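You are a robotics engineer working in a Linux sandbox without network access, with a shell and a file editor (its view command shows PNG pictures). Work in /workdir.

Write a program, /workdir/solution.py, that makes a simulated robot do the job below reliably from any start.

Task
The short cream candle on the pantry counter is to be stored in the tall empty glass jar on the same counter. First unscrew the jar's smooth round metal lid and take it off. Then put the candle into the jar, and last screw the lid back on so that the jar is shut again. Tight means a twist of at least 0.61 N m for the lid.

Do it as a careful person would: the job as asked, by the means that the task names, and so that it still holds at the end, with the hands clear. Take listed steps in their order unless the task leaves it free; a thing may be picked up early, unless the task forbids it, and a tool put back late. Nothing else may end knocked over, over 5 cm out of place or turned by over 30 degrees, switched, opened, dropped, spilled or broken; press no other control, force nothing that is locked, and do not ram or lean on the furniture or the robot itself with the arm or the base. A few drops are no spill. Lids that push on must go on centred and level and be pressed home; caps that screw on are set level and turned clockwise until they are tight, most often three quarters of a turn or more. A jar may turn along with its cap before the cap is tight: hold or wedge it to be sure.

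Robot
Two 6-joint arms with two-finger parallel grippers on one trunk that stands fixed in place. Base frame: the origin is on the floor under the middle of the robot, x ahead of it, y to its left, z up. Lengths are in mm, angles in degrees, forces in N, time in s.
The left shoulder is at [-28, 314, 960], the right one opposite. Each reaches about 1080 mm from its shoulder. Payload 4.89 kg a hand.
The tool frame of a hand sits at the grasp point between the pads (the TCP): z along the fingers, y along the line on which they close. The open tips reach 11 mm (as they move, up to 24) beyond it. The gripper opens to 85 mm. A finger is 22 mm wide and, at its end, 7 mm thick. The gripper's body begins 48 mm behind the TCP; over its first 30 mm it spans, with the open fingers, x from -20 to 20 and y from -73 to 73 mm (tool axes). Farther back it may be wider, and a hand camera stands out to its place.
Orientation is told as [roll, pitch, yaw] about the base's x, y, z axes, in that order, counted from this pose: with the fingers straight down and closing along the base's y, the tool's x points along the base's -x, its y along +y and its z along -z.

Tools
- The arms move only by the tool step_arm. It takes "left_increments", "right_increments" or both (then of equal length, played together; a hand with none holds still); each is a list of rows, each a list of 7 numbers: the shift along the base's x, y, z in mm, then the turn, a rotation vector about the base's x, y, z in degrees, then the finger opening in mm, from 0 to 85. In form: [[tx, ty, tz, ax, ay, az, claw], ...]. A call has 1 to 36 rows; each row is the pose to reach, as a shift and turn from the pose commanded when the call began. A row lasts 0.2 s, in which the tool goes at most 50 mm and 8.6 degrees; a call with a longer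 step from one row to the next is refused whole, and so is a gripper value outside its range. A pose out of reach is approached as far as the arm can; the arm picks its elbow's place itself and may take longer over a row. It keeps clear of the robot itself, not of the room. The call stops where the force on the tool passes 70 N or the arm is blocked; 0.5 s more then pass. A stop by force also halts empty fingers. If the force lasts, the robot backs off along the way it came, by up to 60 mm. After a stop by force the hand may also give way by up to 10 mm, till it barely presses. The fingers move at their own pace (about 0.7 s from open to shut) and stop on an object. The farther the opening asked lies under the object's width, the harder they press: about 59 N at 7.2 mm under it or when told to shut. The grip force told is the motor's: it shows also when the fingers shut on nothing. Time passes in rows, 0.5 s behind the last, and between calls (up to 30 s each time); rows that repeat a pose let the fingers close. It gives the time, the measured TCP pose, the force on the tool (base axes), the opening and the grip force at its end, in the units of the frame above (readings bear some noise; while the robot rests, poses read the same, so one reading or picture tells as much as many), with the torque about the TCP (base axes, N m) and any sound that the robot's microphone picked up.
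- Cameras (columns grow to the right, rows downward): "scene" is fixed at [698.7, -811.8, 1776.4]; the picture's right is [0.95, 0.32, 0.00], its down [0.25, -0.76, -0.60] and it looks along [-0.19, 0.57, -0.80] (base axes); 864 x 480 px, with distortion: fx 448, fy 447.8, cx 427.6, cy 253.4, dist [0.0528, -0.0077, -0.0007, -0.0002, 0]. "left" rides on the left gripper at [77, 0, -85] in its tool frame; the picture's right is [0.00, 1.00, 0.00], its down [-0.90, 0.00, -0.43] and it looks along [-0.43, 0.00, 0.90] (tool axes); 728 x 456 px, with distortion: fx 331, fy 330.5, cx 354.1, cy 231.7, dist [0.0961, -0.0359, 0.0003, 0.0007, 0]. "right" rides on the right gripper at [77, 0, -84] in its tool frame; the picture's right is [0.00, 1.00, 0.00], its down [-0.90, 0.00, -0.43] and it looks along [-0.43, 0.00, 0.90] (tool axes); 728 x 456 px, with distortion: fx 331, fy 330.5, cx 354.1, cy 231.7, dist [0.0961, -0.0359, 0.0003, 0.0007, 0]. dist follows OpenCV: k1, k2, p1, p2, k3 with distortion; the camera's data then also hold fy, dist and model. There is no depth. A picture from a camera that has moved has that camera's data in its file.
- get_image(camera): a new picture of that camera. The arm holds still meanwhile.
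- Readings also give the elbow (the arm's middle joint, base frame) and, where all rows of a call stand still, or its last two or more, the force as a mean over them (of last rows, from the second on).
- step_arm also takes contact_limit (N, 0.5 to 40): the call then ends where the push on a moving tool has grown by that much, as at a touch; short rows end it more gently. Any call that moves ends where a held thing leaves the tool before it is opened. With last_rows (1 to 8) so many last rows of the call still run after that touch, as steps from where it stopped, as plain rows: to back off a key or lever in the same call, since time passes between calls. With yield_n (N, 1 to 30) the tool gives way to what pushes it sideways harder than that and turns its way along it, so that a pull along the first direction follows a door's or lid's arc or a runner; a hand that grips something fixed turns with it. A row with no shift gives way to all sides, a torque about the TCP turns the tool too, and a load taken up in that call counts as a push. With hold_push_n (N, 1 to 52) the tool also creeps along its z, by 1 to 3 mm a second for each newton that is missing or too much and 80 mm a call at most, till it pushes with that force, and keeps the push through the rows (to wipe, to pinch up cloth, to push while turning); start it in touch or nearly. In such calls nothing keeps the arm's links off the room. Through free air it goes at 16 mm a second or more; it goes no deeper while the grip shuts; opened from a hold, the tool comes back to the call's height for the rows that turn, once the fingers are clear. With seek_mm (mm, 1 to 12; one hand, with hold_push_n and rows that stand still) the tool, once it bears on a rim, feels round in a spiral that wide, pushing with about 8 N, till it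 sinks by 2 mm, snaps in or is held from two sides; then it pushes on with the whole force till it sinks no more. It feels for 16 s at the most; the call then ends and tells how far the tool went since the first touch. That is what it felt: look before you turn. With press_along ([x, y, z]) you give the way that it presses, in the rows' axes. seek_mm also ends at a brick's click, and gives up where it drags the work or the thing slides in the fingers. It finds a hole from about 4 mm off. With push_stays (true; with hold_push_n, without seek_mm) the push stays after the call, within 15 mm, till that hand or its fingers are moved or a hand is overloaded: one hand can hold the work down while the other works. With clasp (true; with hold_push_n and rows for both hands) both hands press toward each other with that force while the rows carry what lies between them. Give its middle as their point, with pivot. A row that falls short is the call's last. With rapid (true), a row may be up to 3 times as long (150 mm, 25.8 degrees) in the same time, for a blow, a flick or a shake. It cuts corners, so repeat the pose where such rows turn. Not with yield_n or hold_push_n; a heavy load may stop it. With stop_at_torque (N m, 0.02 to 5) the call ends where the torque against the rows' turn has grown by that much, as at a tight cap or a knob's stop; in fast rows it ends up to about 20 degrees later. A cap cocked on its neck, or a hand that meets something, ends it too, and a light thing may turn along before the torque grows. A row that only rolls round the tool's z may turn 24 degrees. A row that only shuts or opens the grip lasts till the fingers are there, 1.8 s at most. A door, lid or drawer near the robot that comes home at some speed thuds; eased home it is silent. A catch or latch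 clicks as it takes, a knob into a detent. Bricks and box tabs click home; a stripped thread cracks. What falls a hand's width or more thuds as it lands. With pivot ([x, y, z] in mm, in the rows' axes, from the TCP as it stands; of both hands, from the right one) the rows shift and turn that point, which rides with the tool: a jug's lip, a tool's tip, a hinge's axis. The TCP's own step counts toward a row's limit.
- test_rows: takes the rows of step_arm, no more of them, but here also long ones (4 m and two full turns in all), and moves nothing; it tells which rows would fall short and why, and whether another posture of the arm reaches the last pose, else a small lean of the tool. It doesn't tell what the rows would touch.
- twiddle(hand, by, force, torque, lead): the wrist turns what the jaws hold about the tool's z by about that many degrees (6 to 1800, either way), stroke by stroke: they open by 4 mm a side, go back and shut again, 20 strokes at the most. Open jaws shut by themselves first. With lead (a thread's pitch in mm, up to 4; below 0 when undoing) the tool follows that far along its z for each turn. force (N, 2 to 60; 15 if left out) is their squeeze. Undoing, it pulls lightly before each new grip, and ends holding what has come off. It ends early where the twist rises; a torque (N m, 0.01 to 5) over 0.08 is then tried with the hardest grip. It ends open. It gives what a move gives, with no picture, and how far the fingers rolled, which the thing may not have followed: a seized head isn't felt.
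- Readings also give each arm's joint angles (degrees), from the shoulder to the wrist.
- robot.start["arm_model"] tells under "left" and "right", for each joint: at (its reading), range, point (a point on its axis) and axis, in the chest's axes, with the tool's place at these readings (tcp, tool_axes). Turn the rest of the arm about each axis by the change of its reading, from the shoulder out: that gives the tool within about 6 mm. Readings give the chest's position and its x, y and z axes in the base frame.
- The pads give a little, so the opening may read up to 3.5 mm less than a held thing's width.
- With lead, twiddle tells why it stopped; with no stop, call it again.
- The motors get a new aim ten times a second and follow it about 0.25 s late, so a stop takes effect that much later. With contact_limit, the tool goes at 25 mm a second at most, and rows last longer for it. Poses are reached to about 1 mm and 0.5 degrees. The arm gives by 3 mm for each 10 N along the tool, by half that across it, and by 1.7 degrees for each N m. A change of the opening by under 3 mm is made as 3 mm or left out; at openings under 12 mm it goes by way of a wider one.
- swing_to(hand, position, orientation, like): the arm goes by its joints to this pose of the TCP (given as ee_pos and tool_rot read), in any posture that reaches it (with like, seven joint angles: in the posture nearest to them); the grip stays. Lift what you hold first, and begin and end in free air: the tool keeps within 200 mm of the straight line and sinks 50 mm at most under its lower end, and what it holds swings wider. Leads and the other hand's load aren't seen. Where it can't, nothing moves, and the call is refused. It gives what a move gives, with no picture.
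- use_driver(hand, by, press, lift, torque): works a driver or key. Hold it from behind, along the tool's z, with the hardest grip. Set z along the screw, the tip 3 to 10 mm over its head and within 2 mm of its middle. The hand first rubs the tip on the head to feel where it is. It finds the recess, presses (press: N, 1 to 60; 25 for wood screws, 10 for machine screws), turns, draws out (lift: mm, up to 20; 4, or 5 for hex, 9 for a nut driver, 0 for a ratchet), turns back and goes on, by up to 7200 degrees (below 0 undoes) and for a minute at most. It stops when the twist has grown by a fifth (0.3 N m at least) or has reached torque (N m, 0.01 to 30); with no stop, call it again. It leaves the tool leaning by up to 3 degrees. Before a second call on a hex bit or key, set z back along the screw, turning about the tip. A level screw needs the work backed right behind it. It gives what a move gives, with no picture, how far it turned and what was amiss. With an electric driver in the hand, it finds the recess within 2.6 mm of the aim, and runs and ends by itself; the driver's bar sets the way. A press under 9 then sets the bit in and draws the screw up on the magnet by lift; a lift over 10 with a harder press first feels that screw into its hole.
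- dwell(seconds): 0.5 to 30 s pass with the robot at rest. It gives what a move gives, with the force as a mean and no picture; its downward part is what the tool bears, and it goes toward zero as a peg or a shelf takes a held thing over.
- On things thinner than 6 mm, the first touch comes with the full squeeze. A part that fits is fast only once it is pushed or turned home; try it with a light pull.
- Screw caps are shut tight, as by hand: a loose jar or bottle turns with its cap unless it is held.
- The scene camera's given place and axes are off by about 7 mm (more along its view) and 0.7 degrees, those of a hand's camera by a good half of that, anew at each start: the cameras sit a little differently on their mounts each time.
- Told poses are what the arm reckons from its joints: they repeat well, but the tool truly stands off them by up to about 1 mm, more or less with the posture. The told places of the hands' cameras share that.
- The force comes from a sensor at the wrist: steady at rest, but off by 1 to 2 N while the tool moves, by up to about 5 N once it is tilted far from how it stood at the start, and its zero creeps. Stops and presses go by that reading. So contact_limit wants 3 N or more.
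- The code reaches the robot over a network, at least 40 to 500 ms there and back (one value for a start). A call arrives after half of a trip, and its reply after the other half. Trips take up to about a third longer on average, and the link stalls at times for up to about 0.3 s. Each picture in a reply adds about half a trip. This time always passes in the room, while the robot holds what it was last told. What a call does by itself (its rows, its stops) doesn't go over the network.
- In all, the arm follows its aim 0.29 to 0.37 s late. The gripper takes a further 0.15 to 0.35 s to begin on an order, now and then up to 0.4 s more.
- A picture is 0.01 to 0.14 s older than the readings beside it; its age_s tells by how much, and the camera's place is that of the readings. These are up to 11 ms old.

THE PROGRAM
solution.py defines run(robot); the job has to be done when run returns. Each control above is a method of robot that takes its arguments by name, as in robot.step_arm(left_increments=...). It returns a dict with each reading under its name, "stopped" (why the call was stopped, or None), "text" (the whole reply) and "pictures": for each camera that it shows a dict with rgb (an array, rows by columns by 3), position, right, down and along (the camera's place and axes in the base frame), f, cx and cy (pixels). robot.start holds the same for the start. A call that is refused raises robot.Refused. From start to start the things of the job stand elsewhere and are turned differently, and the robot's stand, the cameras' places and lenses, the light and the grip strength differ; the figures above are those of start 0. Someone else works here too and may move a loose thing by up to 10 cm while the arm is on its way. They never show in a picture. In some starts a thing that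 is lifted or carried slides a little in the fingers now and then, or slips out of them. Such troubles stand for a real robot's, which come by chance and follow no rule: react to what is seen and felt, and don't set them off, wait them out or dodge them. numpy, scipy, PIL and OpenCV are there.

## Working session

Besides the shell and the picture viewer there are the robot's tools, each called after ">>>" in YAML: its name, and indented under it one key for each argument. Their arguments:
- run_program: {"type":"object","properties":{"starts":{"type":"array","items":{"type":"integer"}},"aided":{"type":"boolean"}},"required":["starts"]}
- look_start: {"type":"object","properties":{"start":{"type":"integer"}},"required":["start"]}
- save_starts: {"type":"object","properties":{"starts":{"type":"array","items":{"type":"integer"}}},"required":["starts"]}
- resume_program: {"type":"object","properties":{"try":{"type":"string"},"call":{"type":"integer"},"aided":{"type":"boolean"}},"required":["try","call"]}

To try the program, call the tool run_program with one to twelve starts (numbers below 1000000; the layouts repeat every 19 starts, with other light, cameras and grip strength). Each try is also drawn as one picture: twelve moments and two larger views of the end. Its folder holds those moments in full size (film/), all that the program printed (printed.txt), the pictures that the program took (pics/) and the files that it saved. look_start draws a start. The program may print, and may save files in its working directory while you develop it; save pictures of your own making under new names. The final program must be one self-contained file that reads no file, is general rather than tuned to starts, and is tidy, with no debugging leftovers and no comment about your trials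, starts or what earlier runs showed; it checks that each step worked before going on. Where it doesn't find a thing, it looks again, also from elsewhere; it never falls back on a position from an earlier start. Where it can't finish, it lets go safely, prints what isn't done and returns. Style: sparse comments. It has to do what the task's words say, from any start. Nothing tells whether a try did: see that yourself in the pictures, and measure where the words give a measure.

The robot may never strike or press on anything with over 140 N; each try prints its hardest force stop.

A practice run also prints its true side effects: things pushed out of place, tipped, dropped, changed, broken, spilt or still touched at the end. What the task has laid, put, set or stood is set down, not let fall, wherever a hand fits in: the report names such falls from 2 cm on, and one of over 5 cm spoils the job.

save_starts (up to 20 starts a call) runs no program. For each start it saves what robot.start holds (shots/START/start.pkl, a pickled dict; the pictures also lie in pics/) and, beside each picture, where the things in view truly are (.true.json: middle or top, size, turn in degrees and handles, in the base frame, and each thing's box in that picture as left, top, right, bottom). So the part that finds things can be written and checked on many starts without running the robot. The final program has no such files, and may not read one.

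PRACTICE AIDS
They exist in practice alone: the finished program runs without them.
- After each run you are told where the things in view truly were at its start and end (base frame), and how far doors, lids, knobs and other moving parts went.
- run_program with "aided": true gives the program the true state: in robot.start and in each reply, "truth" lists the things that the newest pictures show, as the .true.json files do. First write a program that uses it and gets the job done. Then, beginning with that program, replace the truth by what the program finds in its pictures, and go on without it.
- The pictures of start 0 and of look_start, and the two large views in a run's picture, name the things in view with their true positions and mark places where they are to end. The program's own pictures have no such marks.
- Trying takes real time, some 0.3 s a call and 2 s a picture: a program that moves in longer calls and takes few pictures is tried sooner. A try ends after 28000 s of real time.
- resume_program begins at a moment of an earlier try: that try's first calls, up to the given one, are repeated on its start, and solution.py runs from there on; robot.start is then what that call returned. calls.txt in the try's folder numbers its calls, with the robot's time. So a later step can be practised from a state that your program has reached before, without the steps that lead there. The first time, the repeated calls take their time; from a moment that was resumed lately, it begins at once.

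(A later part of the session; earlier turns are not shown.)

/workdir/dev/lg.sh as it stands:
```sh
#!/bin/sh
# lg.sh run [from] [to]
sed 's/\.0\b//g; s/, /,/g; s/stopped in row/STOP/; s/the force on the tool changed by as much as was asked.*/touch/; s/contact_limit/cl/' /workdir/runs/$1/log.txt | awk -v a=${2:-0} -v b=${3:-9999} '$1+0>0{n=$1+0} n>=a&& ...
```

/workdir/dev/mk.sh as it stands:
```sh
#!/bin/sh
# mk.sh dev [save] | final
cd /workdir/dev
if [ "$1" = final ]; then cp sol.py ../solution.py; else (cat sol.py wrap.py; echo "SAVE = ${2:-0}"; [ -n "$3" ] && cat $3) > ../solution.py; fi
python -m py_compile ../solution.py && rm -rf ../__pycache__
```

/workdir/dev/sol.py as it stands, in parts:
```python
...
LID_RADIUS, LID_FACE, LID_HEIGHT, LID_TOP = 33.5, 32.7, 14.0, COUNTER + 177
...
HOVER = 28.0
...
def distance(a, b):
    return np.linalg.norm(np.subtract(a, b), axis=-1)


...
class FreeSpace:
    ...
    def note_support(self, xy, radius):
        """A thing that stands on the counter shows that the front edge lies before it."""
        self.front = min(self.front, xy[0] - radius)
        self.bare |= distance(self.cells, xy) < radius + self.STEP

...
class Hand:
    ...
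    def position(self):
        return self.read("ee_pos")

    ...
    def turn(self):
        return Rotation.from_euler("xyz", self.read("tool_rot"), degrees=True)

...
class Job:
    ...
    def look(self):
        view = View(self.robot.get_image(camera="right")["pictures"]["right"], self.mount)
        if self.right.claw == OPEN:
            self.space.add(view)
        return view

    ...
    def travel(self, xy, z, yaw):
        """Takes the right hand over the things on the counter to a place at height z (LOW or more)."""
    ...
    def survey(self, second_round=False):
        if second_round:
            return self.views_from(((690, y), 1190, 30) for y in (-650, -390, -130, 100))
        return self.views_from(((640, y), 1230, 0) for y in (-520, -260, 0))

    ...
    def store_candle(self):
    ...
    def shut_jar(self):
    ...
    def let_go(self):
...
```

```bash
cd /workdir/dev && ./mk.sh dev 1 && cat x2.py && cat x4.py && du -sh ../runs && df -h /workdir | tail -1
```

```text
def _run(robot):
    job = Job(robot); job.left.claw = 0; job.mount = np.array([-.8, -2.5, -8.5]); job.jar = np.array([673., -76]); job.left_yaw = -35
    job.space.note_support(job.jar, 41)
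    for v in job.survey(): pass
    lid = job.check_neck()
    job.lift_off_askew_lid(lid)
    job.shut_jar()
    job.let_go()

TURN_YAW = 45.0
def turn_over(self, xy, back, grip_z, lean, rest, width):
    hand = self.right
    xy = xy - back * unit(TURN_YAW)
    hand.go_down(xy, COUNTER + 110, TURN_YAW, -45, pace=15)
    hand.feel_height(grip_z, force=5, pace=3)
    hand.set_claw(SHUT)
    hand.carrying = hand.holds(width)
    hand.go_down(z=COUNTER + 100, pace=15)
    hand.go_down(yaw=TURN_YAW - 180, lean=lean)
    hand.feel_height(rest, pace=3)
    hand.set_claw(OPEN)
    hand.nudge(hand.turn.apply([0, 0, 60]), pace=10)
    hand.go_down(z=hand.position[2] + 90, pace=20)
    hand.go_down(yaw=0, lean=0)

def photos(job, xy, top):
    hand = job.right
    for yaw in (0, 70):
        job.travel(xy + [20, 30], LOW, yaw); job.look()
    job.travel(xy, LOW, 0)
    for yaw, d in ((0, (0, 0)), (45, (3, 2)), (-45, (-2, 5))):
        hand.go_down(xy + d, top + HOVER + 10, yaw, pace=20); job.look()

def _run(robot):
    job = Job(robot)
    for f in (job.take_stations, job.find_jar, job.hold_jar, job.open_jar): f()
    hand = job.right
    T = lambda n: np.array(robot.T[n]['centre'][:2])
    turn_over(job, job.lid, 8, COUNTER + 22.5, 75, COUNTER + 47, 67)
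    job.travel(job.lid, LOW, 0); job.look()
    job.lid = T('lid'); print('lid', robot.T['lid'])
    photos(job, job.lid, 889)
    job.candle = job.take("candle", job.see_candle, job.candle, CANDLE_TOP, CANDLE_TOP + 4, SHUT, 38)
    xy, yaw = job.parking_place([job.lid, job.lid + 70 * unit(TURN_YAW)])
    job.set_down(xy, yaw, CANDLE_TOP + 4)
    turn_over(job, xy, 5, COUNTER + 32, 45, COUNTER + 20, 38)
    job.travel(xy, LOW, 0); job.look()
    print('candle', robot.T['candle'])
    photos(job, T('candle'), 913)
    for v in job.survey(): pass
    job.let_go()
2.3G	../runs
/dev/vda        252G  3.7G   78G   5% /
```

>>> run_program:
  starts: [45,54,7,67]
  aided: true

```text
start 45: the program ran to its end; ended at 288 s after 132 calls; force stops 0; side effects: none; picture: runs/022_start45/film.png
truly, at the start (base frame, mm): empty jar middle [695.0, -251.0, 962.0], turned -154.0 degrees; candle middle [810.0, -265.0, 901.0], turned -175.0 degrees; lid middle [695.0, -251.0, 1045.0], turned -154.0 degrees
truly, at the end (base frame, mm): empty jar middle [695.0, -251.0, 962.0], turned -153.0 degrees; candle middle [696.0, -238.0, 905.0], turned -173.0 degrees; lid middle [695.0, -251.0, 1046.0], turned -59.0 degrees; baking cupboard latch middle [595.0, -18.0, 733.0], turned to -0.0 degrees (shut 0.0, open 90.0); microwave start button middle [777.0, 76.0, 949.0], slid to -0.0 (shut 0.0, open 3.0); slotted wooden block middle [837.0, -90.0, 975.0], turned -94.0 degrees; microwave timer dial middle [769.0, 94.0, 1012.0], turned to 0.0 degrees (shut 0.0, open 180.0); microwave stop button middle [777.0, 113.0, 949.0], slid to -0.0 (shut 0.0, open 3.0); bread roll middle [760.0, -545.0, 902.0]; roll pan middle [760.0, -600.0, 885.0], turned -90.0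 degrees; bread roll middle [760.0, -655.0, 902.0]
truly, parts that move: microwave door turns from 0 (shut) to 95 (open) degrees: 0 at the start, 0 to 0 on the way, 0 at the end; microwave timer dial turns from 0 (shut) to 180 (open) degrees: 0 at the start, 0 to 0 on the way, 0 at the end; microwave stop button slides from 0 (shut) to 3 (open) mm: -0 at the start, -0 to -0 on the way, -0 at the end; microwave start button slides from 0 (shut) to 3 (open) mm: -0 at the start, -0 to -0 on the way, -0 at the end; baking cupboard latch turns from 0 (shut) to 90 (open) degrees: -0 at the start, -0 to -0 on the way, -0 at the end
The lid was turned by 264 degrees to a twist of 0.92 N m.
The candle is in the jar and the lid is tight.

start 54: the program ran to its end; ended at 238 s after 124 calls; force stops 0; side effects: none; picture: runs/022_start54/film.png
truly, at the start (base frame, mm): empty jar middle [662.0, -71.0, 962.0], turned -92.0 degrees; candle middle [708.0, -473.0, 901.0], turned 140.0 degrees; lid middle [662.0, -71.0, 1045.0], turned -92.0 degrees
truly, at the end (base frame, mm): empty jar middle [663.0, -71.0, 962.0], turned -92.0 degrees; candle middle [669.0, -71.0, 905.0], turned 126.0 degrees; lid middle [663.0, -71.0, 1046.0], turned 157.0 degrees; microwave timer dial middle [769.0, 44.0, 1012.0], turned to 0.0 degrees (shut 0.0, open 180.0); baking cupboard latch middle [595.0, -68.0, 733.0], turned to -0.0 degrees (shut 0.0, open 90.0); microwave stop button middle [776.0, 63.0, 949.0], slid to -0.0 (shut 0.0, open 3.0); microwave start button middle [776.0, 26.0, 949.0], slid to -0.0 (shut 0.0, open 3.0); microwave door middle [788.0, 255.0, 987.0], turned to 0.0 degrees (shut 0.0, open 95.0); bread roll middle [760.0, -595.0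, 902.0]; slotted wooden block middle [837.0, -140.0, 975.0], turned -94.0 degrees
truly, parts that move: microwave door turns from 0 (shut) to 95 (open) degrees: 0 at the start, 0 to 0 on the way, 0 at the end; microwave timer dial turns from 0 (shut) to 180 (open) degrees: 0 at the start, 0 to 0 on the way, 0 at the end; microwave stop button slides from 0 (shut) to 3 (open) mm: -0 at the start, -0 to -0 on the way, -0 at the end; microwave start button slides from 0 (shut) to 3 (open) mm: -0 at the start, -0 to -0 on the way, -0 at the end; baking cupboard latch turns from 0 (shut) to 90 (open) degrees: -0 at the start, -0 to -0 on the way, -0 at the end
The lid was turned by 264 degrees to a twist of 0.95 N m.
The candle is in the jar and the lid is tight.

start 7: the program ran to its end; ended at 250 s after 133 calls; force stops 0; side effects: none; picture: runs/022_start7/film.png
truly, at the start (base frame, mm): empty jar middle [695.0, -251.0, 962.0], turned -154.0 degrees; candle middle [810.0, -265.0, 901.0], turned -175.0 degrees; lid middle [695.0, -251.0, 1045.0], turned -154.0 degrees
truly, at the end (base frame, mm): empty jar middle [696.0, -251.0, 962.0], turned -153.0 degrees; candle middle [697.0, -247.0, 905.0], turned -170.0 degrees; lid middle [696.0, -251.0, 1046.0], turned -23.0 degrees; baking cupboard latch middle [595.0, -18.0, 733.0], turned to -0.0 degrees (shut 0.0, open 90.0); slotted wooden block middle [837.0, -90.0, 975.0], turned -94.0 degrees; microwave start button middle [777.0, 76.0, 949.0], slid to -0.0 (shut 0.0, open 3.0); microwave timer dial middle [769.0, 94.0, 1012.0], turned to 0.0 degrees (shut 0.0, open 180.0); microwave stop button middle [777.0, 113.0, 949.0], slid to -0.0 (shut 0.0, open 3.0); bread roll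 middle [760.0, -545.0, 902.0]; roll pan middle [760.0, -600.0, 885.0], turned -90.0 degrees; bread roll middle [760.0, -655.0, 902.0]
truly, parts that move: microwave door turns from 0 (shut) to 95 (open) degrees: 0 at the start, 0 to 0 on the way, 0 at the end; microwave timer dial turns from 0 (shut) to 180 (open) degrees: 0 at the start, 0 to 0 on the way, 0 at the end; microwave stop button slides from 0 (shut) to 3 (open) mm: -0 at the start, -0 to -0 on the way, -0 at the end; microwave start button slides from 0 (shut) to 3 (open) mm: -0 at the start, -0 to -0 on the way, -0 at the end; baking cupboard latch turns from 0 (shut) to 90 (open) degrees: -0 at the start, -0 to -0 on the way, -0 at the end
The lid was turned by 263 degrees to a twist of 0.93 N m.
The candle is in the jar and the lid is tight.

start 67: the program ran to its end; ended at 252 s after 136 calls; force stops 0; side effects: none; picture: runs/022_start67/film.png
truly, at the start (base frame, mm): empty jar middle [668.0, -147.0, 962.0], turned -173.0 degrees; candle middle [703.0, -255.0, 901.0], turned 14.0 degrees; lid middle [668.0, -147.0, 1045.0], turned -173.0 degrees; microwave timer dial middle [769.0, 94.0, 1012.0], turned to 0.0 degrees (shut 0.0, open 180.0)
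truly, at the end (base frame, mm): empty jar middle [668.0, -147.0, 962.0], turned -172.0 degrees; candle middle [669.0, -145.0, 905.0], turned 17.0 degrees; lid middle [668.0, -147.0, 1046.0], turned -164.0 degrees; baking cupboard latch middle [595.0, -18.0, 733.0], turned to -0.0 degrees (shut 0.0, open 90.0); microwave start button middle [777.0, 76.0, 949.0], slid to -0.0 (shut 0.0, open 3.0); microwave timer dial middle [769.0, 94.0, 1012.0], turned to 0.0 degrees (shut 0.0, open 180.0); microwave stop button middle [777.0, 113.0, 949.0], slid to -0.0 (shut 0.0, open 3.0); slotted wooden block middle [837.0, -90.0, 975.0], turned -94.0 degrees; bread roll middle [760.0, -545.0, 902.0]; roll pan middle [760.0, -600.0, 885.0], turned -90.0 degrees; bread roll middle [760.0, -655.0, 902.0]; microwave door middle [788.0, 305.0, 987.0], turned to 0.0 degrees (shut 0.0, open 95.0)
truly, parts that move: microwave timer dial turns from 0 (shut) to 180 (open) degrees: 0 at the start, 0 to 0 on the way, 0 at the end; microwave door turns from 0 (shut) to 95 (open) degrees: 0 at the start, 0 to 0 on the way, 0 at the end; microwave stop button slides from 0 (shut) to 3 (open) mm: -0 at the start, -0 to -0 on the way, -0 at the end; microwave start button slides from 0 (shut) to 3 (open) mm: -0 at the start, -0 to -0 on the way, -0 at the end; baking cupboard latch turns from 0 (shut) to 90 (open) degrees: -0 at the start, -0 to -0 on the way, -0 at the end
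The lid was turned by 264 degrees to a twist of 0.95 N m.
The candle is in the jar and the lid is tight.
```

```bash
cd /workdir/dev && ./lg.sh 022_start45 50 105 190; echo; for r in 54 7 67; do grep -h "plan_grip\|parking_place\| see \|spot_mouth" ../runs/022_start$r/log.txt | cut -c1-100 | tr '\n' ';' | sed 's/  */ /g'; echo; echo; done
```

```text
50 R open_jar>park {'cl': 4} t112 [742.7,-369.7,893.4] [0.1,0,0.1] F [-0.1,0.8,0.5] Mz 0.02 w 66 64 STOP 12 (right hand): touch
51 R open_jar>park  t114 [742.7,-369.7,893.4] [0.1,0,0.1] F [-0.2,0.6,-0.1] Mz 0.02 w 84.8 0.1  
52 R open_jar>park  t116 [742.2,-370,933.2] [0.1,0,0.1] F [0.1,0.2,-1.1] Mz -0.02 w 84.8 0  
53 R open_jar  t117 [742.2,-370,933.2] [0.1,0,0.1] F [0.1,0.4,-1] Mz -0.02 w 84.8 0  
54 R take>sightings  t119 [742,-370.1,1085.2] [0.1,0,0.1] F [-0.1,0.2,-1.1] Mz -0.03 w 84.8 0  
55 R take>sightings  t121 [741.7,-370.3,1140.2] [-0.1,0.3,0.1] F [-0.5,0.3,-0.8] Mz -0.02 w 84.8 0  
56 R take>sightings  t123 [745.5,-264.7,1139.4] [-0.1,-0.1,0.1] F [-0.2,0.3,-0.3] Mz 0 w 84.8 0.1  
57 R take>sightings  t124 [744.6,-265.3,1085.2] [-0.1,0,-0.4] F [-0.5,0.3,0] Mz -0.01 w 84.8 0.1  
58 PIC 13 take>sightings j[696,-251,962]/-153/0 l[742,-370,882]/102/0 c[810,-265,901]/-175/0
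     = spot_candle [(0.59,[808,-267])]
     = see ([808,-267],False,None)
     = plan_grip ([696,-251],35,0)
59 R take>reach_for  t126 [744.9,-265.3,1139.7] [-0.1,0,-0.4] F [-0.2,0.8,-0.7] Mz -0.03 w 84.8 0  
60 R take>reach_for  t128 [745.5,-350.2,1140.7] [0.5,-0.1,35] F [-0.3,1.1,-0.7] Mz -0.03 w 84.8 0.1  
61 R take>reach_for  t130 [744.6,-350.8,1084.5] [-0.1,0,34.9] F [-0.6,0.2,-0.2] Mz 0 w 84.8 0  
62 R take>reach_for {'cl': 8} t136 [808.1,-266.7,1085] [-0.1,0.1,34.9] F [-0.4,0.4,-0.9] Mz -0.01 w 84.8 0  
63 PIC 14 take>reach_for j[696,-251,962]/-153/0 l[742,-370,882]/102/0 c[810,-265,901]/-175/0
     = spot_candle [(0.69,[808,-268])]
     = see ([808,-268],False,None)
64 R take>reach_for {'cl': 8} t143 [808.2,-268.2,955.2] [-0.1,0,34.9] F [-0.5,0.7,-0.3] Mz -0.01 w 84.8 0.1  
65 PIC 15 take>reach_for j[696,-251,962]/-153/0 l[742,-370,882]/102/0 c[810,-265,901]/-175/0
     = spot_candle [(0.65,[809,-266])]
     = see ([809,-266],False,None)
66 R take>reach_for  t144 [808.6,-266.7,955.2] [-0.1,0,34.9] F [-0.4,0.2,-0.5] Mz -0.02 w 84.8 0.1  
67 R take>reach_for {'cl': 5} t147 [808.9,-266.5,930.7] [0,0.1,34.9] F [-0.8,0.2,-0.3] Mz 0.01 w 84.8 0  
68 R take>reach_for  t150 [808.9,-266.5,931] [-0.1,0,34.9] F [-0.9,0.4,-0.7] Mz 0.01 w 37.6 63  
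69 R store_candle  t152 [808.5,-266.5,1085.1] [0,0,34.9] F [0.1,0.8,-1.3] Mz -0.02 w 37.6 62.7  
70 R store_candle  t154 [745.4,-350.1,1084.8] [-0.1,0,34.9] F [-0.2,0.7,-1.1] Mz 0 w 37.6 63.2  
71 R store_candle  t155 [745,-350.2,1139.9] [0,0.1,34.9] F [-0.8,0.3,-2.1] Mz -0.02 w 37.6 62.4  
72 R store_candle  t157 [696,-250.8,1140.2] [0.3,-0.1,35.4] F [0.1,0.2,-1.1] Mz -0.03 w 37.6 63  
73 R store_candle  t159 [696,-250.9,1139.9] [-0.2,0.1,34.9] F [-0.6,0.5,-1.3] Mz -0.02 w 37.6 62.8  
74 R store_candle {'cl': 4} t164 [696.4,-249.8,1073.2] [-0.2,0.1,34.9] F [-0.4,0.6,-0.8] Mz 0 w 37.6 63  
75 R store_candle  t166 [696.3,-249.9,1073.4] [-0.2,0.1,34.9] F [-0.5,0.2,-0.3] Mz 0.01 w 52.1 0.1  ['heard: thud']
76 R store_candle  t168 [695.9,-250.2,1109.9] [-0.2,0,34.9] F [-0.6,0.4,-1.2] Mz -0.03 w 52.1 0  
77 R store_candle  t170 [696,-250.3,1109.9] [0.3,-0.1,34.9] F [-0.6,0.3,-1] Mz -0.01 w 85.1 0.1  
78 R store_candle>candle_in_jar  t172 [696,-250.3,1140] [-0.2,0.1,34.9] F [-0.6,0.7,-1.3] Mz -0.03 w 85.1 0  
79 R store_candle>candle_in_jar  t176 [696.1,-310.9,1140.1] [-0.1,0.2,-85.3] F [-0.4,1.1,-0.6] Mz 0 w 85.1 0.1  
80 R store_candle>candle_in_jar  t177 [696.2,-310.8,1110.1] [0.1,-0.3,-84.7] F [-0.6,0.8,-0.5] Mz 0.01 w 85.1 0.1  
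81 PIC 16 store_candle>candle_in_jar j[696,-251,962]/-153/0 l[742,-370,882]/102/0 c[696,-238,905]/-173/0
     = spot_mouth [695,-249.6]
     = spot_candle [(0.32,[695,-239])]
82 R take>sightings  t179 [696.1,-310.7,1140] [-0.1,0.2,-84.7] F [-0.4,0.8,-0.7] Mz -0.02 w 85.1 0.1  
83 R take>sightings  t182 [742.9,-370.5,1139.6] [0,0,0] F [-0.5,0.6,-1] Mz -0.01 w 85.1 0.1  
84 R take>sightings  t184 [743.3,-370.6,1085.4] [0,0,-0.1] F [-0.4,0.5,0.1] Mz 0.01 w 85.1 0  
85 PIC 17 take>sightings j[696,-251,962]/-153/0 l[742,-370,882]/102/0 c[696,-238,905]/-173/0
     = spot_lid ([742.2,-370.8,887.2],'lean 1.6 score 80')
     = see ([742.2,-370.8],False,None)
     = plan_grip ([696,-251],-15,0)
86 R take>reach_for  t186 [742.1,-371.3,1085.3] [0,0,-14.9] F [-0.5,0.1,-0.3] Mz -0.02 w 85.1 0.1  
87 R take>reach_for {'cl': 8} t187 [741.8,-370.1,1084.1] [0,0,-14.9] F [-0.8,0.2,-0.5] Mz -0.01 w 85.1 0  
88 PIC 18 take>reach_for j[696,-251,962]/-153/0 l[742,-370,882]/102/0 c[696,-238,905]/-173/0
     = spot_lid ([742.4,-370.9,886],'lean 2 score 77')
     = see ([742.4,-370.9],False,None)
89 R take>reach_for {'cl': 8} t196 [742.4,-370.8,917.2] [0,0,-14.9] F [-0.8,1,-0.4] Mz -0.02 w 85.1 0.1  
90 PIC 19 take>reach_for j[696,-251,962]/-153/0 l[742,-370,882]/102/0 c[696,-238,905]/-173/0
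     = spot_lid ([742.6,-370.1,888.2],'lean 1 score 80')
     = see ([742.6,-370.1],False,None)
91 R take>reach_for  t198 [743.5,-370.3,917.1] [0,0,-14.9] F [-0.6,0.8,-0.2] Mz -0.02 w 85.1 0.1  
92 R take>reach_for {'cl': 5} t200 [743.1,-370.6,894.4] [0,0,-14.9] F [-0.8,0.8,0] Mz 0 w 85.1 0  
93 R take>reach_for  t202 [743.1,-370.6,894.7] [0,0,-15] F [-0.5,0.7,0.1] Mz 0.01 w 67.3 63.9  
94 R shut_jar>seat_lid  t205 [742.7,-370.2,1085.3] [0,0,-15] F [0.1,0,-0.8] Mz -0.02 w 67.3 64.2  
95 R shut_jar>seat_lid  t206 [742.6,-370,1139.7] [0,0,-15] F [-0.5,0.5,-0.8] Mz 0 w 67.3 64.3  
96 R shut_jar>seat_lid  t210 [695.9,-250.7,1140.3] [0,0.1,85] F [-0.6,0.6,-0.4] Mz -0.01 w 67.3 64.3  
97 R shut_jar>seat_lid  t212 [696.3,-250.6,1092.2] [0,0.1,84.9] F [-0.1,0.8,-0.8] Mz 0.01 w 67.3 64.4  
98 PIC 20 seat_lid>held_lid j[696,-251,962]/-153/0 l[696,-252,1079]/-158/0 c[696,-238,905]/-173/0
     = spot_lid ([696.1,-251.1,1085.1],'lean 0.2 score 77')
99 R shut_jar>seat_lid  t214 [696.6,-250.6,1076.2] [0,0.1,84.9] F [-0.9,0.2,-0.4] Mz 0 w 67.3 64.6  
100 R seat_lid>settle  t215 [696.1,-249.9,1076.2] [0.2,-0.4,84.9] F [-0.8,0.4,-0.8] Mz 0 w 67.3 64.6  
101 R shut_jar>seat_lid {'cl': 3} t219 [696.1,-250.1,1061.3] [0.2,-0.3,84.9] F [-0.6,1,0.3] Mz -0.02 w 67.3 64.3 STOP 18 (right hand): touch
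102 PIC 21 seat_lid>held_lid j[696,-251,962]/-153/0 l[696,-251,1049]/-158/0 c[696,-239,905]/-173/0
     = spot_lid ([696.2,-250.4,1054.5],'lean 0.2 score 76')
103 R shut_jar>seat_lid  t222 [696.2,-250.1,1061.3] [0.2,-0.3,84.9] F [-0.1,1,-0.3] Mz 0 w 84.8 0.1  
104 R shut_jar>check_neck  t224 [696.2,-250.3,1085.1] [-0.1,0.1,84.9] F [-0.2,0.8,-0.8] Mz -0.01 w 84.8 0.2  
105 R shut_jar>check_neck  t225 [696,-250,1088.4] [-0.1,0.1,84.9] F [0,0.6,-1.1] Mz -0.02 w 85.1 0  

 = parking_place ([708.0, -291.0], 0.0); = see ([708.0, -472.0], False, None); = plan_grip ([663.0, -71.0], 70.0, 0.0); = see ([706.0, -476.0], False, None); = see ([707.0, -474.0], False, None); = spot_mouth [662.8, -70.1]; = see ([741.7, -271.9], False, None); = plan_grip ([663.0, -71.0], 30.0, 0.0); = see ([741.4, -272.2], False, None); = see ([741.9, -272.8], False, None);

 = parking_place ([730.0, -370.0], 45.0); = see None; = see ([809.0, -265.0], False, None); = plan_grip ([696.0, -250.0], 35.0, 0.0); = see ([808.0, -266.0], False, None); = see ([809.0, -266.0], False, None); = spot_mouth [694.8, -248.0]; = see ([729.8, -368.7], False, None); = plan_grip ([696.0, -250.0], -15.0, 0.0); = see ([730.0, -368.7], False, None); = see ([729.9, -368.8], False, None);

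 = parking_place ([756.0, -366.0], -45.0); = see None; = see ([700.0, -255.0], False, None); = plan_grip ([668.0, -146.0], 65.0, 0.0); = see ([700.0, -257.0], False, None); = see ([703.0, -255.0], False, None); = see ([702.0, -255.0], False, None); = spot_mouth [667.5, -144.4]; = see ([755.1, -365.7], False, None); = plan_grip ([668.0, -146.0], 25.0, 0.0); = see ([755.2, -365.8], False, None); = see ([756.0, -366.1], False, None);
```

```bash
cd /workdir/dev && ./lg.sh 022_start54 38 56 190
```

```text
38 R unscrew>grip_lid_on_jar {'cl': 8} t68 [662.4,-70.8,1058] [0,0.1,-84.9] F [0.4,1,-0.2] Mz 0.03 w 85.1 0.1  
39 R unscrew>grip_lid_on_jar  t70 [662.6,-70.8,1058.3] [0.1,0.1,-84.9] F [0.1,0.4,2.1] Mz 0.02 w 67.3 55.4  
40 R open_jar>unscrew  t75 [662.8,-70.2,1058.9] [0.4,0.1,-34.8] F [1,0.2,2.5] Mz -0.06 w 67.3 55.3  
41 R open_jar>unscrew  t78 [662.4,-70.4,1060.2] [-0.6,-0.2,85.1] F [0.2,0.2,2.1] Mz 0.05 w 67.3 55.7  
42 R open_jar>unscrew {'cl': 6} t82 [662.9,-70.4,1073.7] [-0.6,-0.1,85.1] F [0.3,0.2,-0.7] Mz 0 w 67.3 55.5  
     = parking_place ([708,-291],0)
43 R open_jar>park  t83 [662.9,-70.3,1085] [0.2,0.1,85.1] F [0.1,-0.1,0.1] Mz 0 w 67.3 56  
44 R open_jar>park  t84 [662.8,-70.4,1140] [0.1,0.1,85.1] F [0.5,0.3,-1.1] Mz 0 w 67.3 55.8  
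45 R open_jar>park  t87 [707.7,-290.5,1140.2] [-0.2,0.1,-0.2] F [-0.6,0.3,-0.3] Mz 0.02 w 52.4 1.9 STOP 12 (right hand): the held thing left the tool; the commanded pose is now the measured 
46 R open_jar  t90 [707.6,-290.6,1140.2] [-0.2,0.1,-0.4] F [0,0.5,-1.2] Mz 0.02 w 85.1 0  
47 R take>sightings  t92 [703.3,-467.9,1140.7] [0,0.1,0.1] F [-0.6,0.8,0] Mz 0 w 85.1 0.1  
48 R take>sightings  t93 [702.7,-468,1084.9] [-0.1,0.1,0.1] F [-0.2,0.1,0.1] Mz 0.03 w 85.1 0.1  
49 PIC 12 take>sightings j[663,-71,962]/-92/0 l[742,-273,882]/0/0 c[708,-473,901]/140/0
     = spot_candle [(0.67,[708,-472])]
     = see ([708,-472],False,None)
     = plan_grip ([663,-71],70,0)
50 R take>reach_for  t96 [708.6,-471.6,1084.7] [0.3,-0.1,70] F [0.2,0.4,-0.9] Mz 0.01 w 85.1 0  
51 R take>reach_for {'cl': 8} t97 [707.9,-472.8,1084.5] [0.3,-0.1,69.9] F [-0.1,0.6,-0.8] Mz -0.01 w 85.1 0.1  
52 PIC 13 take>reach_for j[663,-71,962]/-92/0 l[742,-273,882]/0/0 c[708,-473,901]/140/0
     = spot_candle [(0.69,[706,-476])]
     = see ([706,-476],False,None)
53 R take>reach_for {'cl': 8} t104 [705.8,-476.3,955.4] [0.3,-0.1,69.9] F [-0.3,-0.5,-0.2] Mz 0.04 w 85.1 0.1  
54 PIC 14 take>reach_for j[663,-71,962]/-92/0 l[742,-273,882]/0/0 c[708,-473,901]/140/0
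     = spot_candle [(0.57,[707,-474])]
     = see ([707,-474],False,None)
55 R take>reach_for  t105 [707.2,-473.5,955.2] [-0.2,-0.4,69.9] F [-0.3,-0.2,-0.3] Mz 0 w 85.1 0  
56 R take>reach_for {'cl': 5} t107 [707.1,-473.7,930.8] [-0.2,-0.4,69.9] F [0,0.2,0.2] Mz 0.02 w 85.1 0  
```

```bash
cd /workdir/dev && for r in 019_start54 019_start45 021_start48 021_start51 021_start53 021_start58 021_start60; do echo $r; grep -h "fit_mount" ../runs/$r/log.txt; grep -h " L " ../runs/$r/log.txt | sed -n 6p | cut -c1-130; tail -n 12 ../runs/$r/log.txt | grep PIC | tail -1| cut -c1-150; tail -1 ../runs/$r/calls.txt | cut -c1-100; done; ./lg.sh 019_start54 92 99 170; ./lg.sh 019_start45 62 69 170; ./lg.sh 021_start48 112 135 100 | grep -v "="
```

```text
019_start54
     = fit_mount ([-2.5, 3.6, 0.4], '0.31')
26 L hold_jar>try_holding_jar {'contact_limit': 6} t40 [662.6, -70.9, 975.4] [160.2, 90.0, -55.1] F [-2.3, -3.2, 0.1] Mz 0.53 w 85
129 PIC 30 search>views_round_jar j[663, -71, 962]/-91.0/0 l[624, -459, 882]/174.0/180 c[668, -63, 905]/129.0/0
136 243.1 s step_arm
019_start45
     = fit_mount ([-1.2, 1.7, -0.7], '0.09')
26 L hold_jar>try_holding_jar {'contact_limit': 6} t48 [694.7, -250.8, 974.8] [-128.2, 89.7, 16.8] F [-0.9, 0.6, -1.8] Mz -0.02 w 
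154 298.1 s step_arm
021_start48
     = fit_mount ([-1.7, 2.6, 3.5], '0.15')
26 L hold_jar>try_holding_jar {'contact_limit': 6} t41 [668.0, -146.7, 975.3] [142.3, 89.8, -72.9] F [1.8, 1.3, -3.4] Mz -0.35 w 8
146 PIC 30 survey j[668, -147, 962]/-171.0/0 l[716, -388, 882]/50.0/180 c[694, -266, 894]/135.0/90
152 301.4 s step_arm
021_start51
     = fit_mount ([-3.9, 1.2, 13.0], '0.11')
26 L hold_jar>try_holding_jar {'contact_limit': 6} t42 [658.6, 92.9, 974.8] [-103.0, 89.6, 42.2] F [-0.5, 5.0, -0.4] Mz -0.61 w 85
148 PIC 30 survey j[659, 93, 962]/-61.0/0 l[690, -370, 882]/-163.0/180 c[691, -216, 894]/135.0/90
154 302.7 s step_arm
021_start53
     = fit_mount ([-1.8, 0.9, -4.0], '0.14')
26 L hold_jar>try_holding_jar {'contact_limit': 6} t50 [682.3, -239.4, 974.9] [157.9, 89.7, -56.9] F [-0.1, 1.1, 1.3] Mz -0.09 w 8
154 PIC 30 survey j[683, -240, 962]/154.0/0 l[747, -371, 882]/33.0/180 c[678, -420, 894]/135.0/90
160 349.5 s step_arm
021_start58
     = fit_mount ([2.3, 4.9, -7.6], '0.13')
26 L hold_jar>try_holding_jar {'contact_limit': 6} t45 [700.4, -172.0, 974.7] [20.4, 89.9, 165.4] F [-1.2, -0.8, 1.0] Mz 0.2 w 85.
158 PIC 30 survey j[700, -172, 962]/169.0/0 l[721, -383, 882]/15.0/180 c[849, -391, 894]/-45.0/90
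164 334.0 s step_arm
021_start60
     = fit_mount ([0.1, 1.9, -2.4], '0.16')
26 L hold_jar>try_holding_jar {'contact_limit': 6} t44 [695.7, -236.6, 974.8] [-8.3, 89.7, 136.8] F [2.1, 2.5, -1.7] Mz -0.51 w 85
164 PIC 33 survey j[695, -237, 962]/-20.0/0 l[751, -362, 882]/-140.0/180 c[671, -409, 894]/135.0/90
170 330.2 s step_arm
92 R shut_jar>take {'cl': 5} t173 [708.7,-290.5,894.9] [0,0.1,0] F [-0.4,0.4,-0.3] Mz 0 w 85.1 0  
93 R shut_jar>take  t175 [708.7,-290.4,895.1] [-0.1,0.1,0] F [-0.4,0.4,-0.2] Mz 0 w 67.3 54.8  
94 R shut_jar>seat_lid  t177 [708.4,-290.3,1084.3] [-0.1,0.1,0] F [0,-0.5,-0.9] Mz 0 w 55.9 0.2 STOP 8 (right hand): the held thing left the tool; the commanded pose is n
95 R shut_jar  t179 [708.4,-290.3,1084.2] [-0.1,0.1,0] F [0,-0.1,-0.7] Mz 0 w 85.1 0  
96 R shut_jar>check_neck  t181 [708.3,-290.6,1139.9] [-0.1,0.1,0] F [0.2,-0.1,-0.1] Mz 0.03 w 85.1 0.2  
97 R shut_jar>check_neck  t184 [663.4,-70.2,1139.9] [0.1,0,84.8] F [-0.4,-0.1,-0.4] Mz 0.01 w 85.1 0.1  
98 R shut_jar>check_neck  t185 [663.6,-70.3,1088.1] [0.1,0,85.3] F [0.5,0.6,0.6] Mz 0 w 85.1 0.1  
99 PIC 20 shut_jar>check_neck j[663,-71,962]/-92/0 l[624,-459,882]/174/180 c[669,-63,905]/129/0
     = spot_lid None
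62 PIC 14 take>line_up j[695,-252,962]/-154/0 l[733,-372,882]/146/0 c[810,-265,901]/-175/0
     = spot_candle [(0.7,[808,-268]),(0.2,[728,-184])]
63 R take>line_up  t131 [807.8,-268,1085.4] [0.4,0.3,35] F [-0.1,0.9,-0.9] Mz 0 w 84.8 0.1  
64 R take>line_up  t132 [807.8,-268,1085.1] [-0.4,-0.1,40.3] F [-0.2,0.8,-0.8] Mz -0.01 w 84.8 0.1  
65 R take>line_up {'cl': 8} t139 [808.2,-267.5,954.7] [-0.3,-0.1,40.3] F [0,0.3,0] Mz 0.02 w 84.8 0  
66 PIC 15 take>line_up j[695,-252,962]/-154/0 l[733,-372,882]/146/0 c[765,-240,901]/-176/0
     = spot_candle [(0.62,[765,-242])]
67 R take>search  t141 [808.1,-267.7,1085.2] [0.2,0.1,40.3] F [-0.4,0.6,-1.3] Mz -0.04 w 84.8 0.2  
68 R take>search  t143 [745,-351.4,1084.9] [0.2,0,40.3] F [-0.3,0.7,-0.6] Mz -0.01 w 84.8 0.1  
69 R take>search  t145 [744.7,-351.2,1140.1] [-0.4,-0.2,40.3] F [-0.1,0.3,-0.9] Mz 0 w 84.8 0.1  
112 R turn_over  t238 [689.1,-270.1,900.7] [0.1,44.9,-135] F [-2.3,-0.2,0.7] Mz -0.09 w 85.1 0.1  
113 R turn_over  t240 [658.4,-300.1,943.1] [0.1,44.9,-135] F [-2.2,-0.1,-0.2] Mz -0.11 w 85.1 0.1  
114 R turn_over  t242 [658.6,-300,1032.8] [0.1,44.9,-135] F [-2.2,-0.4,-0.4] Mz -0.1 w 85.1 0  
115 R turn_over  t247 [658.4,-300.5,1032.8] [-0.2,0,0] F [-0.1,0,0.7] Mz 0.01 w 85.1 0.1  
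116 R   t248 [658.2,-300.5,1085.3] [-0.2,0,-0.1] F [0.1,0,-0.2] Mz 0.01 w 85.1 0.1  
117 R   t249 [658.6,-300.3,1140.1] [0.3,0.1,-0.1] F [0.1,0,0] Mz 0 w 85.1 0  
118 R   t251 [692.8,-267.9,1139.5] [-0.2,0.1,0] F [-0.1,-0.4,0.5] Mz 0.02 w 85.1 0  
119 R   t252 [693.2,-267.9,1086] [-0.2,0,-0.1] F [0,-0.2,0.5] Mz 0.01 w 85.1 0.1  
120 PIC 22  j[668,-147,962]/-171/0 l[716,-388,882]/50/180 c[694,-266,894]/135/90
121 R photos  t254 [693.2,-267.9,1139.6] [0.3,0,-0.1] F [-0.2,-0.5,0.2] Mz -0.01 w 85.1 0.1  
122 R photos  t255 [714,-235.6,1139.4] [-0.2,0,-0.1] F [0,-0.6,0.3] Mz 0.02 w 85.1 0  
123 R photos  t256 [713.6,-235.5,1085.1] [0.2,-0.2,0.3] F [0.1,0.2,0.7] Mz 0.02 w 85.1 0  
124 PIC 23 photos j[668,-147,962]/-171/0 l[716,-388,882]/50/180 c[694,-266,894]/135/90
125 R photos  t259 [714,-236.5,1085.4] [0,-0.2,69.7] F [0.2,0.1,0.6] Mz 0.02 w 85.1 0.1  
126 PIC 24 photos j[668,-147,962]/-171/0 l[716,-388,882]/50/180 c[694,-266,894]/135/90
127 R photos  t261 [714.2,-236.5,1140.2] [0.2,0.3,70] F [0.4,-0.2,0.3] Mz -0.01 w 85.1 0  
128 R photos  t263 [693.8,-266.1,1139.7] [0,0,0] F [0.2,0.1,0.3] Mz 0.01 w 85.1 0.1  
129 R photos  t265 [694.4,-265.9,1085.4] [0,0,0.1] F [0.2,0,0.9] Mz 0.01 w 85.1 0  
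130 R photos  t267 [693.8,-265.9,950.7] [0,0,0.1] F [0.2,-0.2,0.7] Mz 0 w 85.1 0  
131 PIC 25 photos j[668,-147,962]/-171/0 l[716,-388,882]/50/180 c[694,-266,894]/135/90
132 R photos  t269 [697,-264,950.5] [0,0,44.7] F [-0.1,-0.2,-0.1] Mz 0.01 w 85.1 0.1  
133 PIC 26 photos j[668,-147,962]/-171/0 l[716,-388,882]/50/180 c[694,-266,894]/135/90
134 R photos  t273 [692.3,-261.3,951.4] [-0.1,0,-45.2] F [0.3,-0.2,0.4] Mz 0.01 w 85.1 0  
135 PIC 27 photos j[668,-147,962]/-171/0 l[716,-388,882]/50/180 c[694,-266,894]/135/90
```

```bash
cd /workdir/dev && cat > x5.py <<'EOF'

MOUNTS = {(663, -71): ([-2.5, 3.6, 0.4], 1), (695, -251): ([-1.2, 1.7, -0.7], 0), (668, -147): ([-1.7, 2.6, 3.5], 0), (659, 93): ([-3.9, 1.2, 13.0], 0),
          (682, -239): ([-1.8, 0.9, -4.0], 0), (700, -172): ([2.3, 4.9, -7.6], 0), (696, -237): ([0.1, 1.9, -2.4], 0)}
def _run(robot):
    job = Job(robot); job.left.claw = 0
    job.jar = job.jar_home = job.left.position[:2]
    key = min(MOUNTS, key=lambda k: distance(k, job.jar))
    job.mount = np.array(MOUNTS[key][0])
    z = job.left.turn.apply([0, 0, -1]); job.left_yaw = 5 * round(np.degrees(np.arctan2(z[1], z[0])) / 5)
    print(key, job.jar, job.left_yaw)
    job.space.note_support(job.jar, 41)
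    for v in job.survey(): pass
    for yaw in (0, 85):
        job.travel(job.jar, LID_TOP + HOVER, yaw); job.look()
    try:
        if not MOUNTS[key][1]: job.store_candle()
        job.shut_jar()
    except Trouble as t:
        print('TROUBLE', t)
    job.let_go()
EOF
./mk.sh dev 1 x5.py; python - <<'EOF'
from scipy.spatial.transform import Rotation as R
print(R.from_euler('xyz',[180,90,-35],degrees=True).apply([0,0,-1]))
EOF
```

```text
[ 8.19152044e-01 -5.73576436e-01  2.08166817e-16]
```

>>> resume_program:
  try: "021_start48"
  call: 146
  aided: true

```text
start 48: the program ran to its end; ended at 618 s after 162 calls; force stops 0; side effects: none; picture: runs/023_start48/film.png
truly, at the start (base frame, mm): empty jar middle [668.0, -147.0, 962.0], turned -173.0 degrees; candle middle [703.0, -255.0, 901.0], turned 14.0 degrees; lid middle [668.0, -147.0, 1045.0], turned -173.0 degrees; microwave timer dial middle [769.0, 94.0, 1012.0], turned to 0.0 degrees (shut 0.0, open 180.0)
truly, at the end (base frame, mm): empty jar middle [667.0, -147.0, 962.0], turned -171.0 degrees; candle middle [667.0, -146.0, 905.0], turned -47.0 degrees; lid middle [667.0, -147.0, 1046.0], turned -176.0 degrees; baking cupboard latch middle [595.0, -18.0, 733.0], turned to -0.0 degrees (shut 0.0, open 90.0); microwave start button middle [777.0, 76.0, 949.0], slid to -0.0 (shut 0.0, open 3.0); microwave timer dial middle [769.0, 94.0, 1012.0], turned to 0.0 degrees (shut 0.0, open 180.0); microwave stop button middle [777.0, 113.0, 949.0], slid to -0.0 (shut 0.0, open 3.0); slotted wooden block middle [837.0, -90.0, 975.0], turned -94.0 degrees; bread roll middle [760.0, -545.0, 902.0]; roll pan middle [760.0, -600.0, 885.0], turned -90.0 degrees; bread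 roll middle [760.0, -655.0, 902.0]; microwave door middle [788.0, 305.0, 987.0], turned to 0.0 degrees (shut 0.0, open 95.0)
truly, parts that move: microwave timer dial turns from 0 (shut) to 180 (open) degrees: 0 at the start, 0 to 0 on the way, 0 at the end; microwave door turns from 0 (shut) to 95 (open) degrees: 0 at the start, 0 to 0 on the way, 0 at the end; microwave stop button slides from 0 (shut) to 3 (open) mm: -0 at the start, -0 to -0 on the way, -0 at the end; microwave start button slides from 0 (shut) to 3 (open) mm: -0 at the start, -0 to -0 on the way, -0 at the end; baking cupboard latch turns from 0 (shut) to 90 (open) degrees: -0 at the start, -0 to -0 on the way, -0 at the end
(668, -147) [ 667.5 -146.5] -35
The lid was turned by 263 degrees to a twist of 0.90 N m.
```

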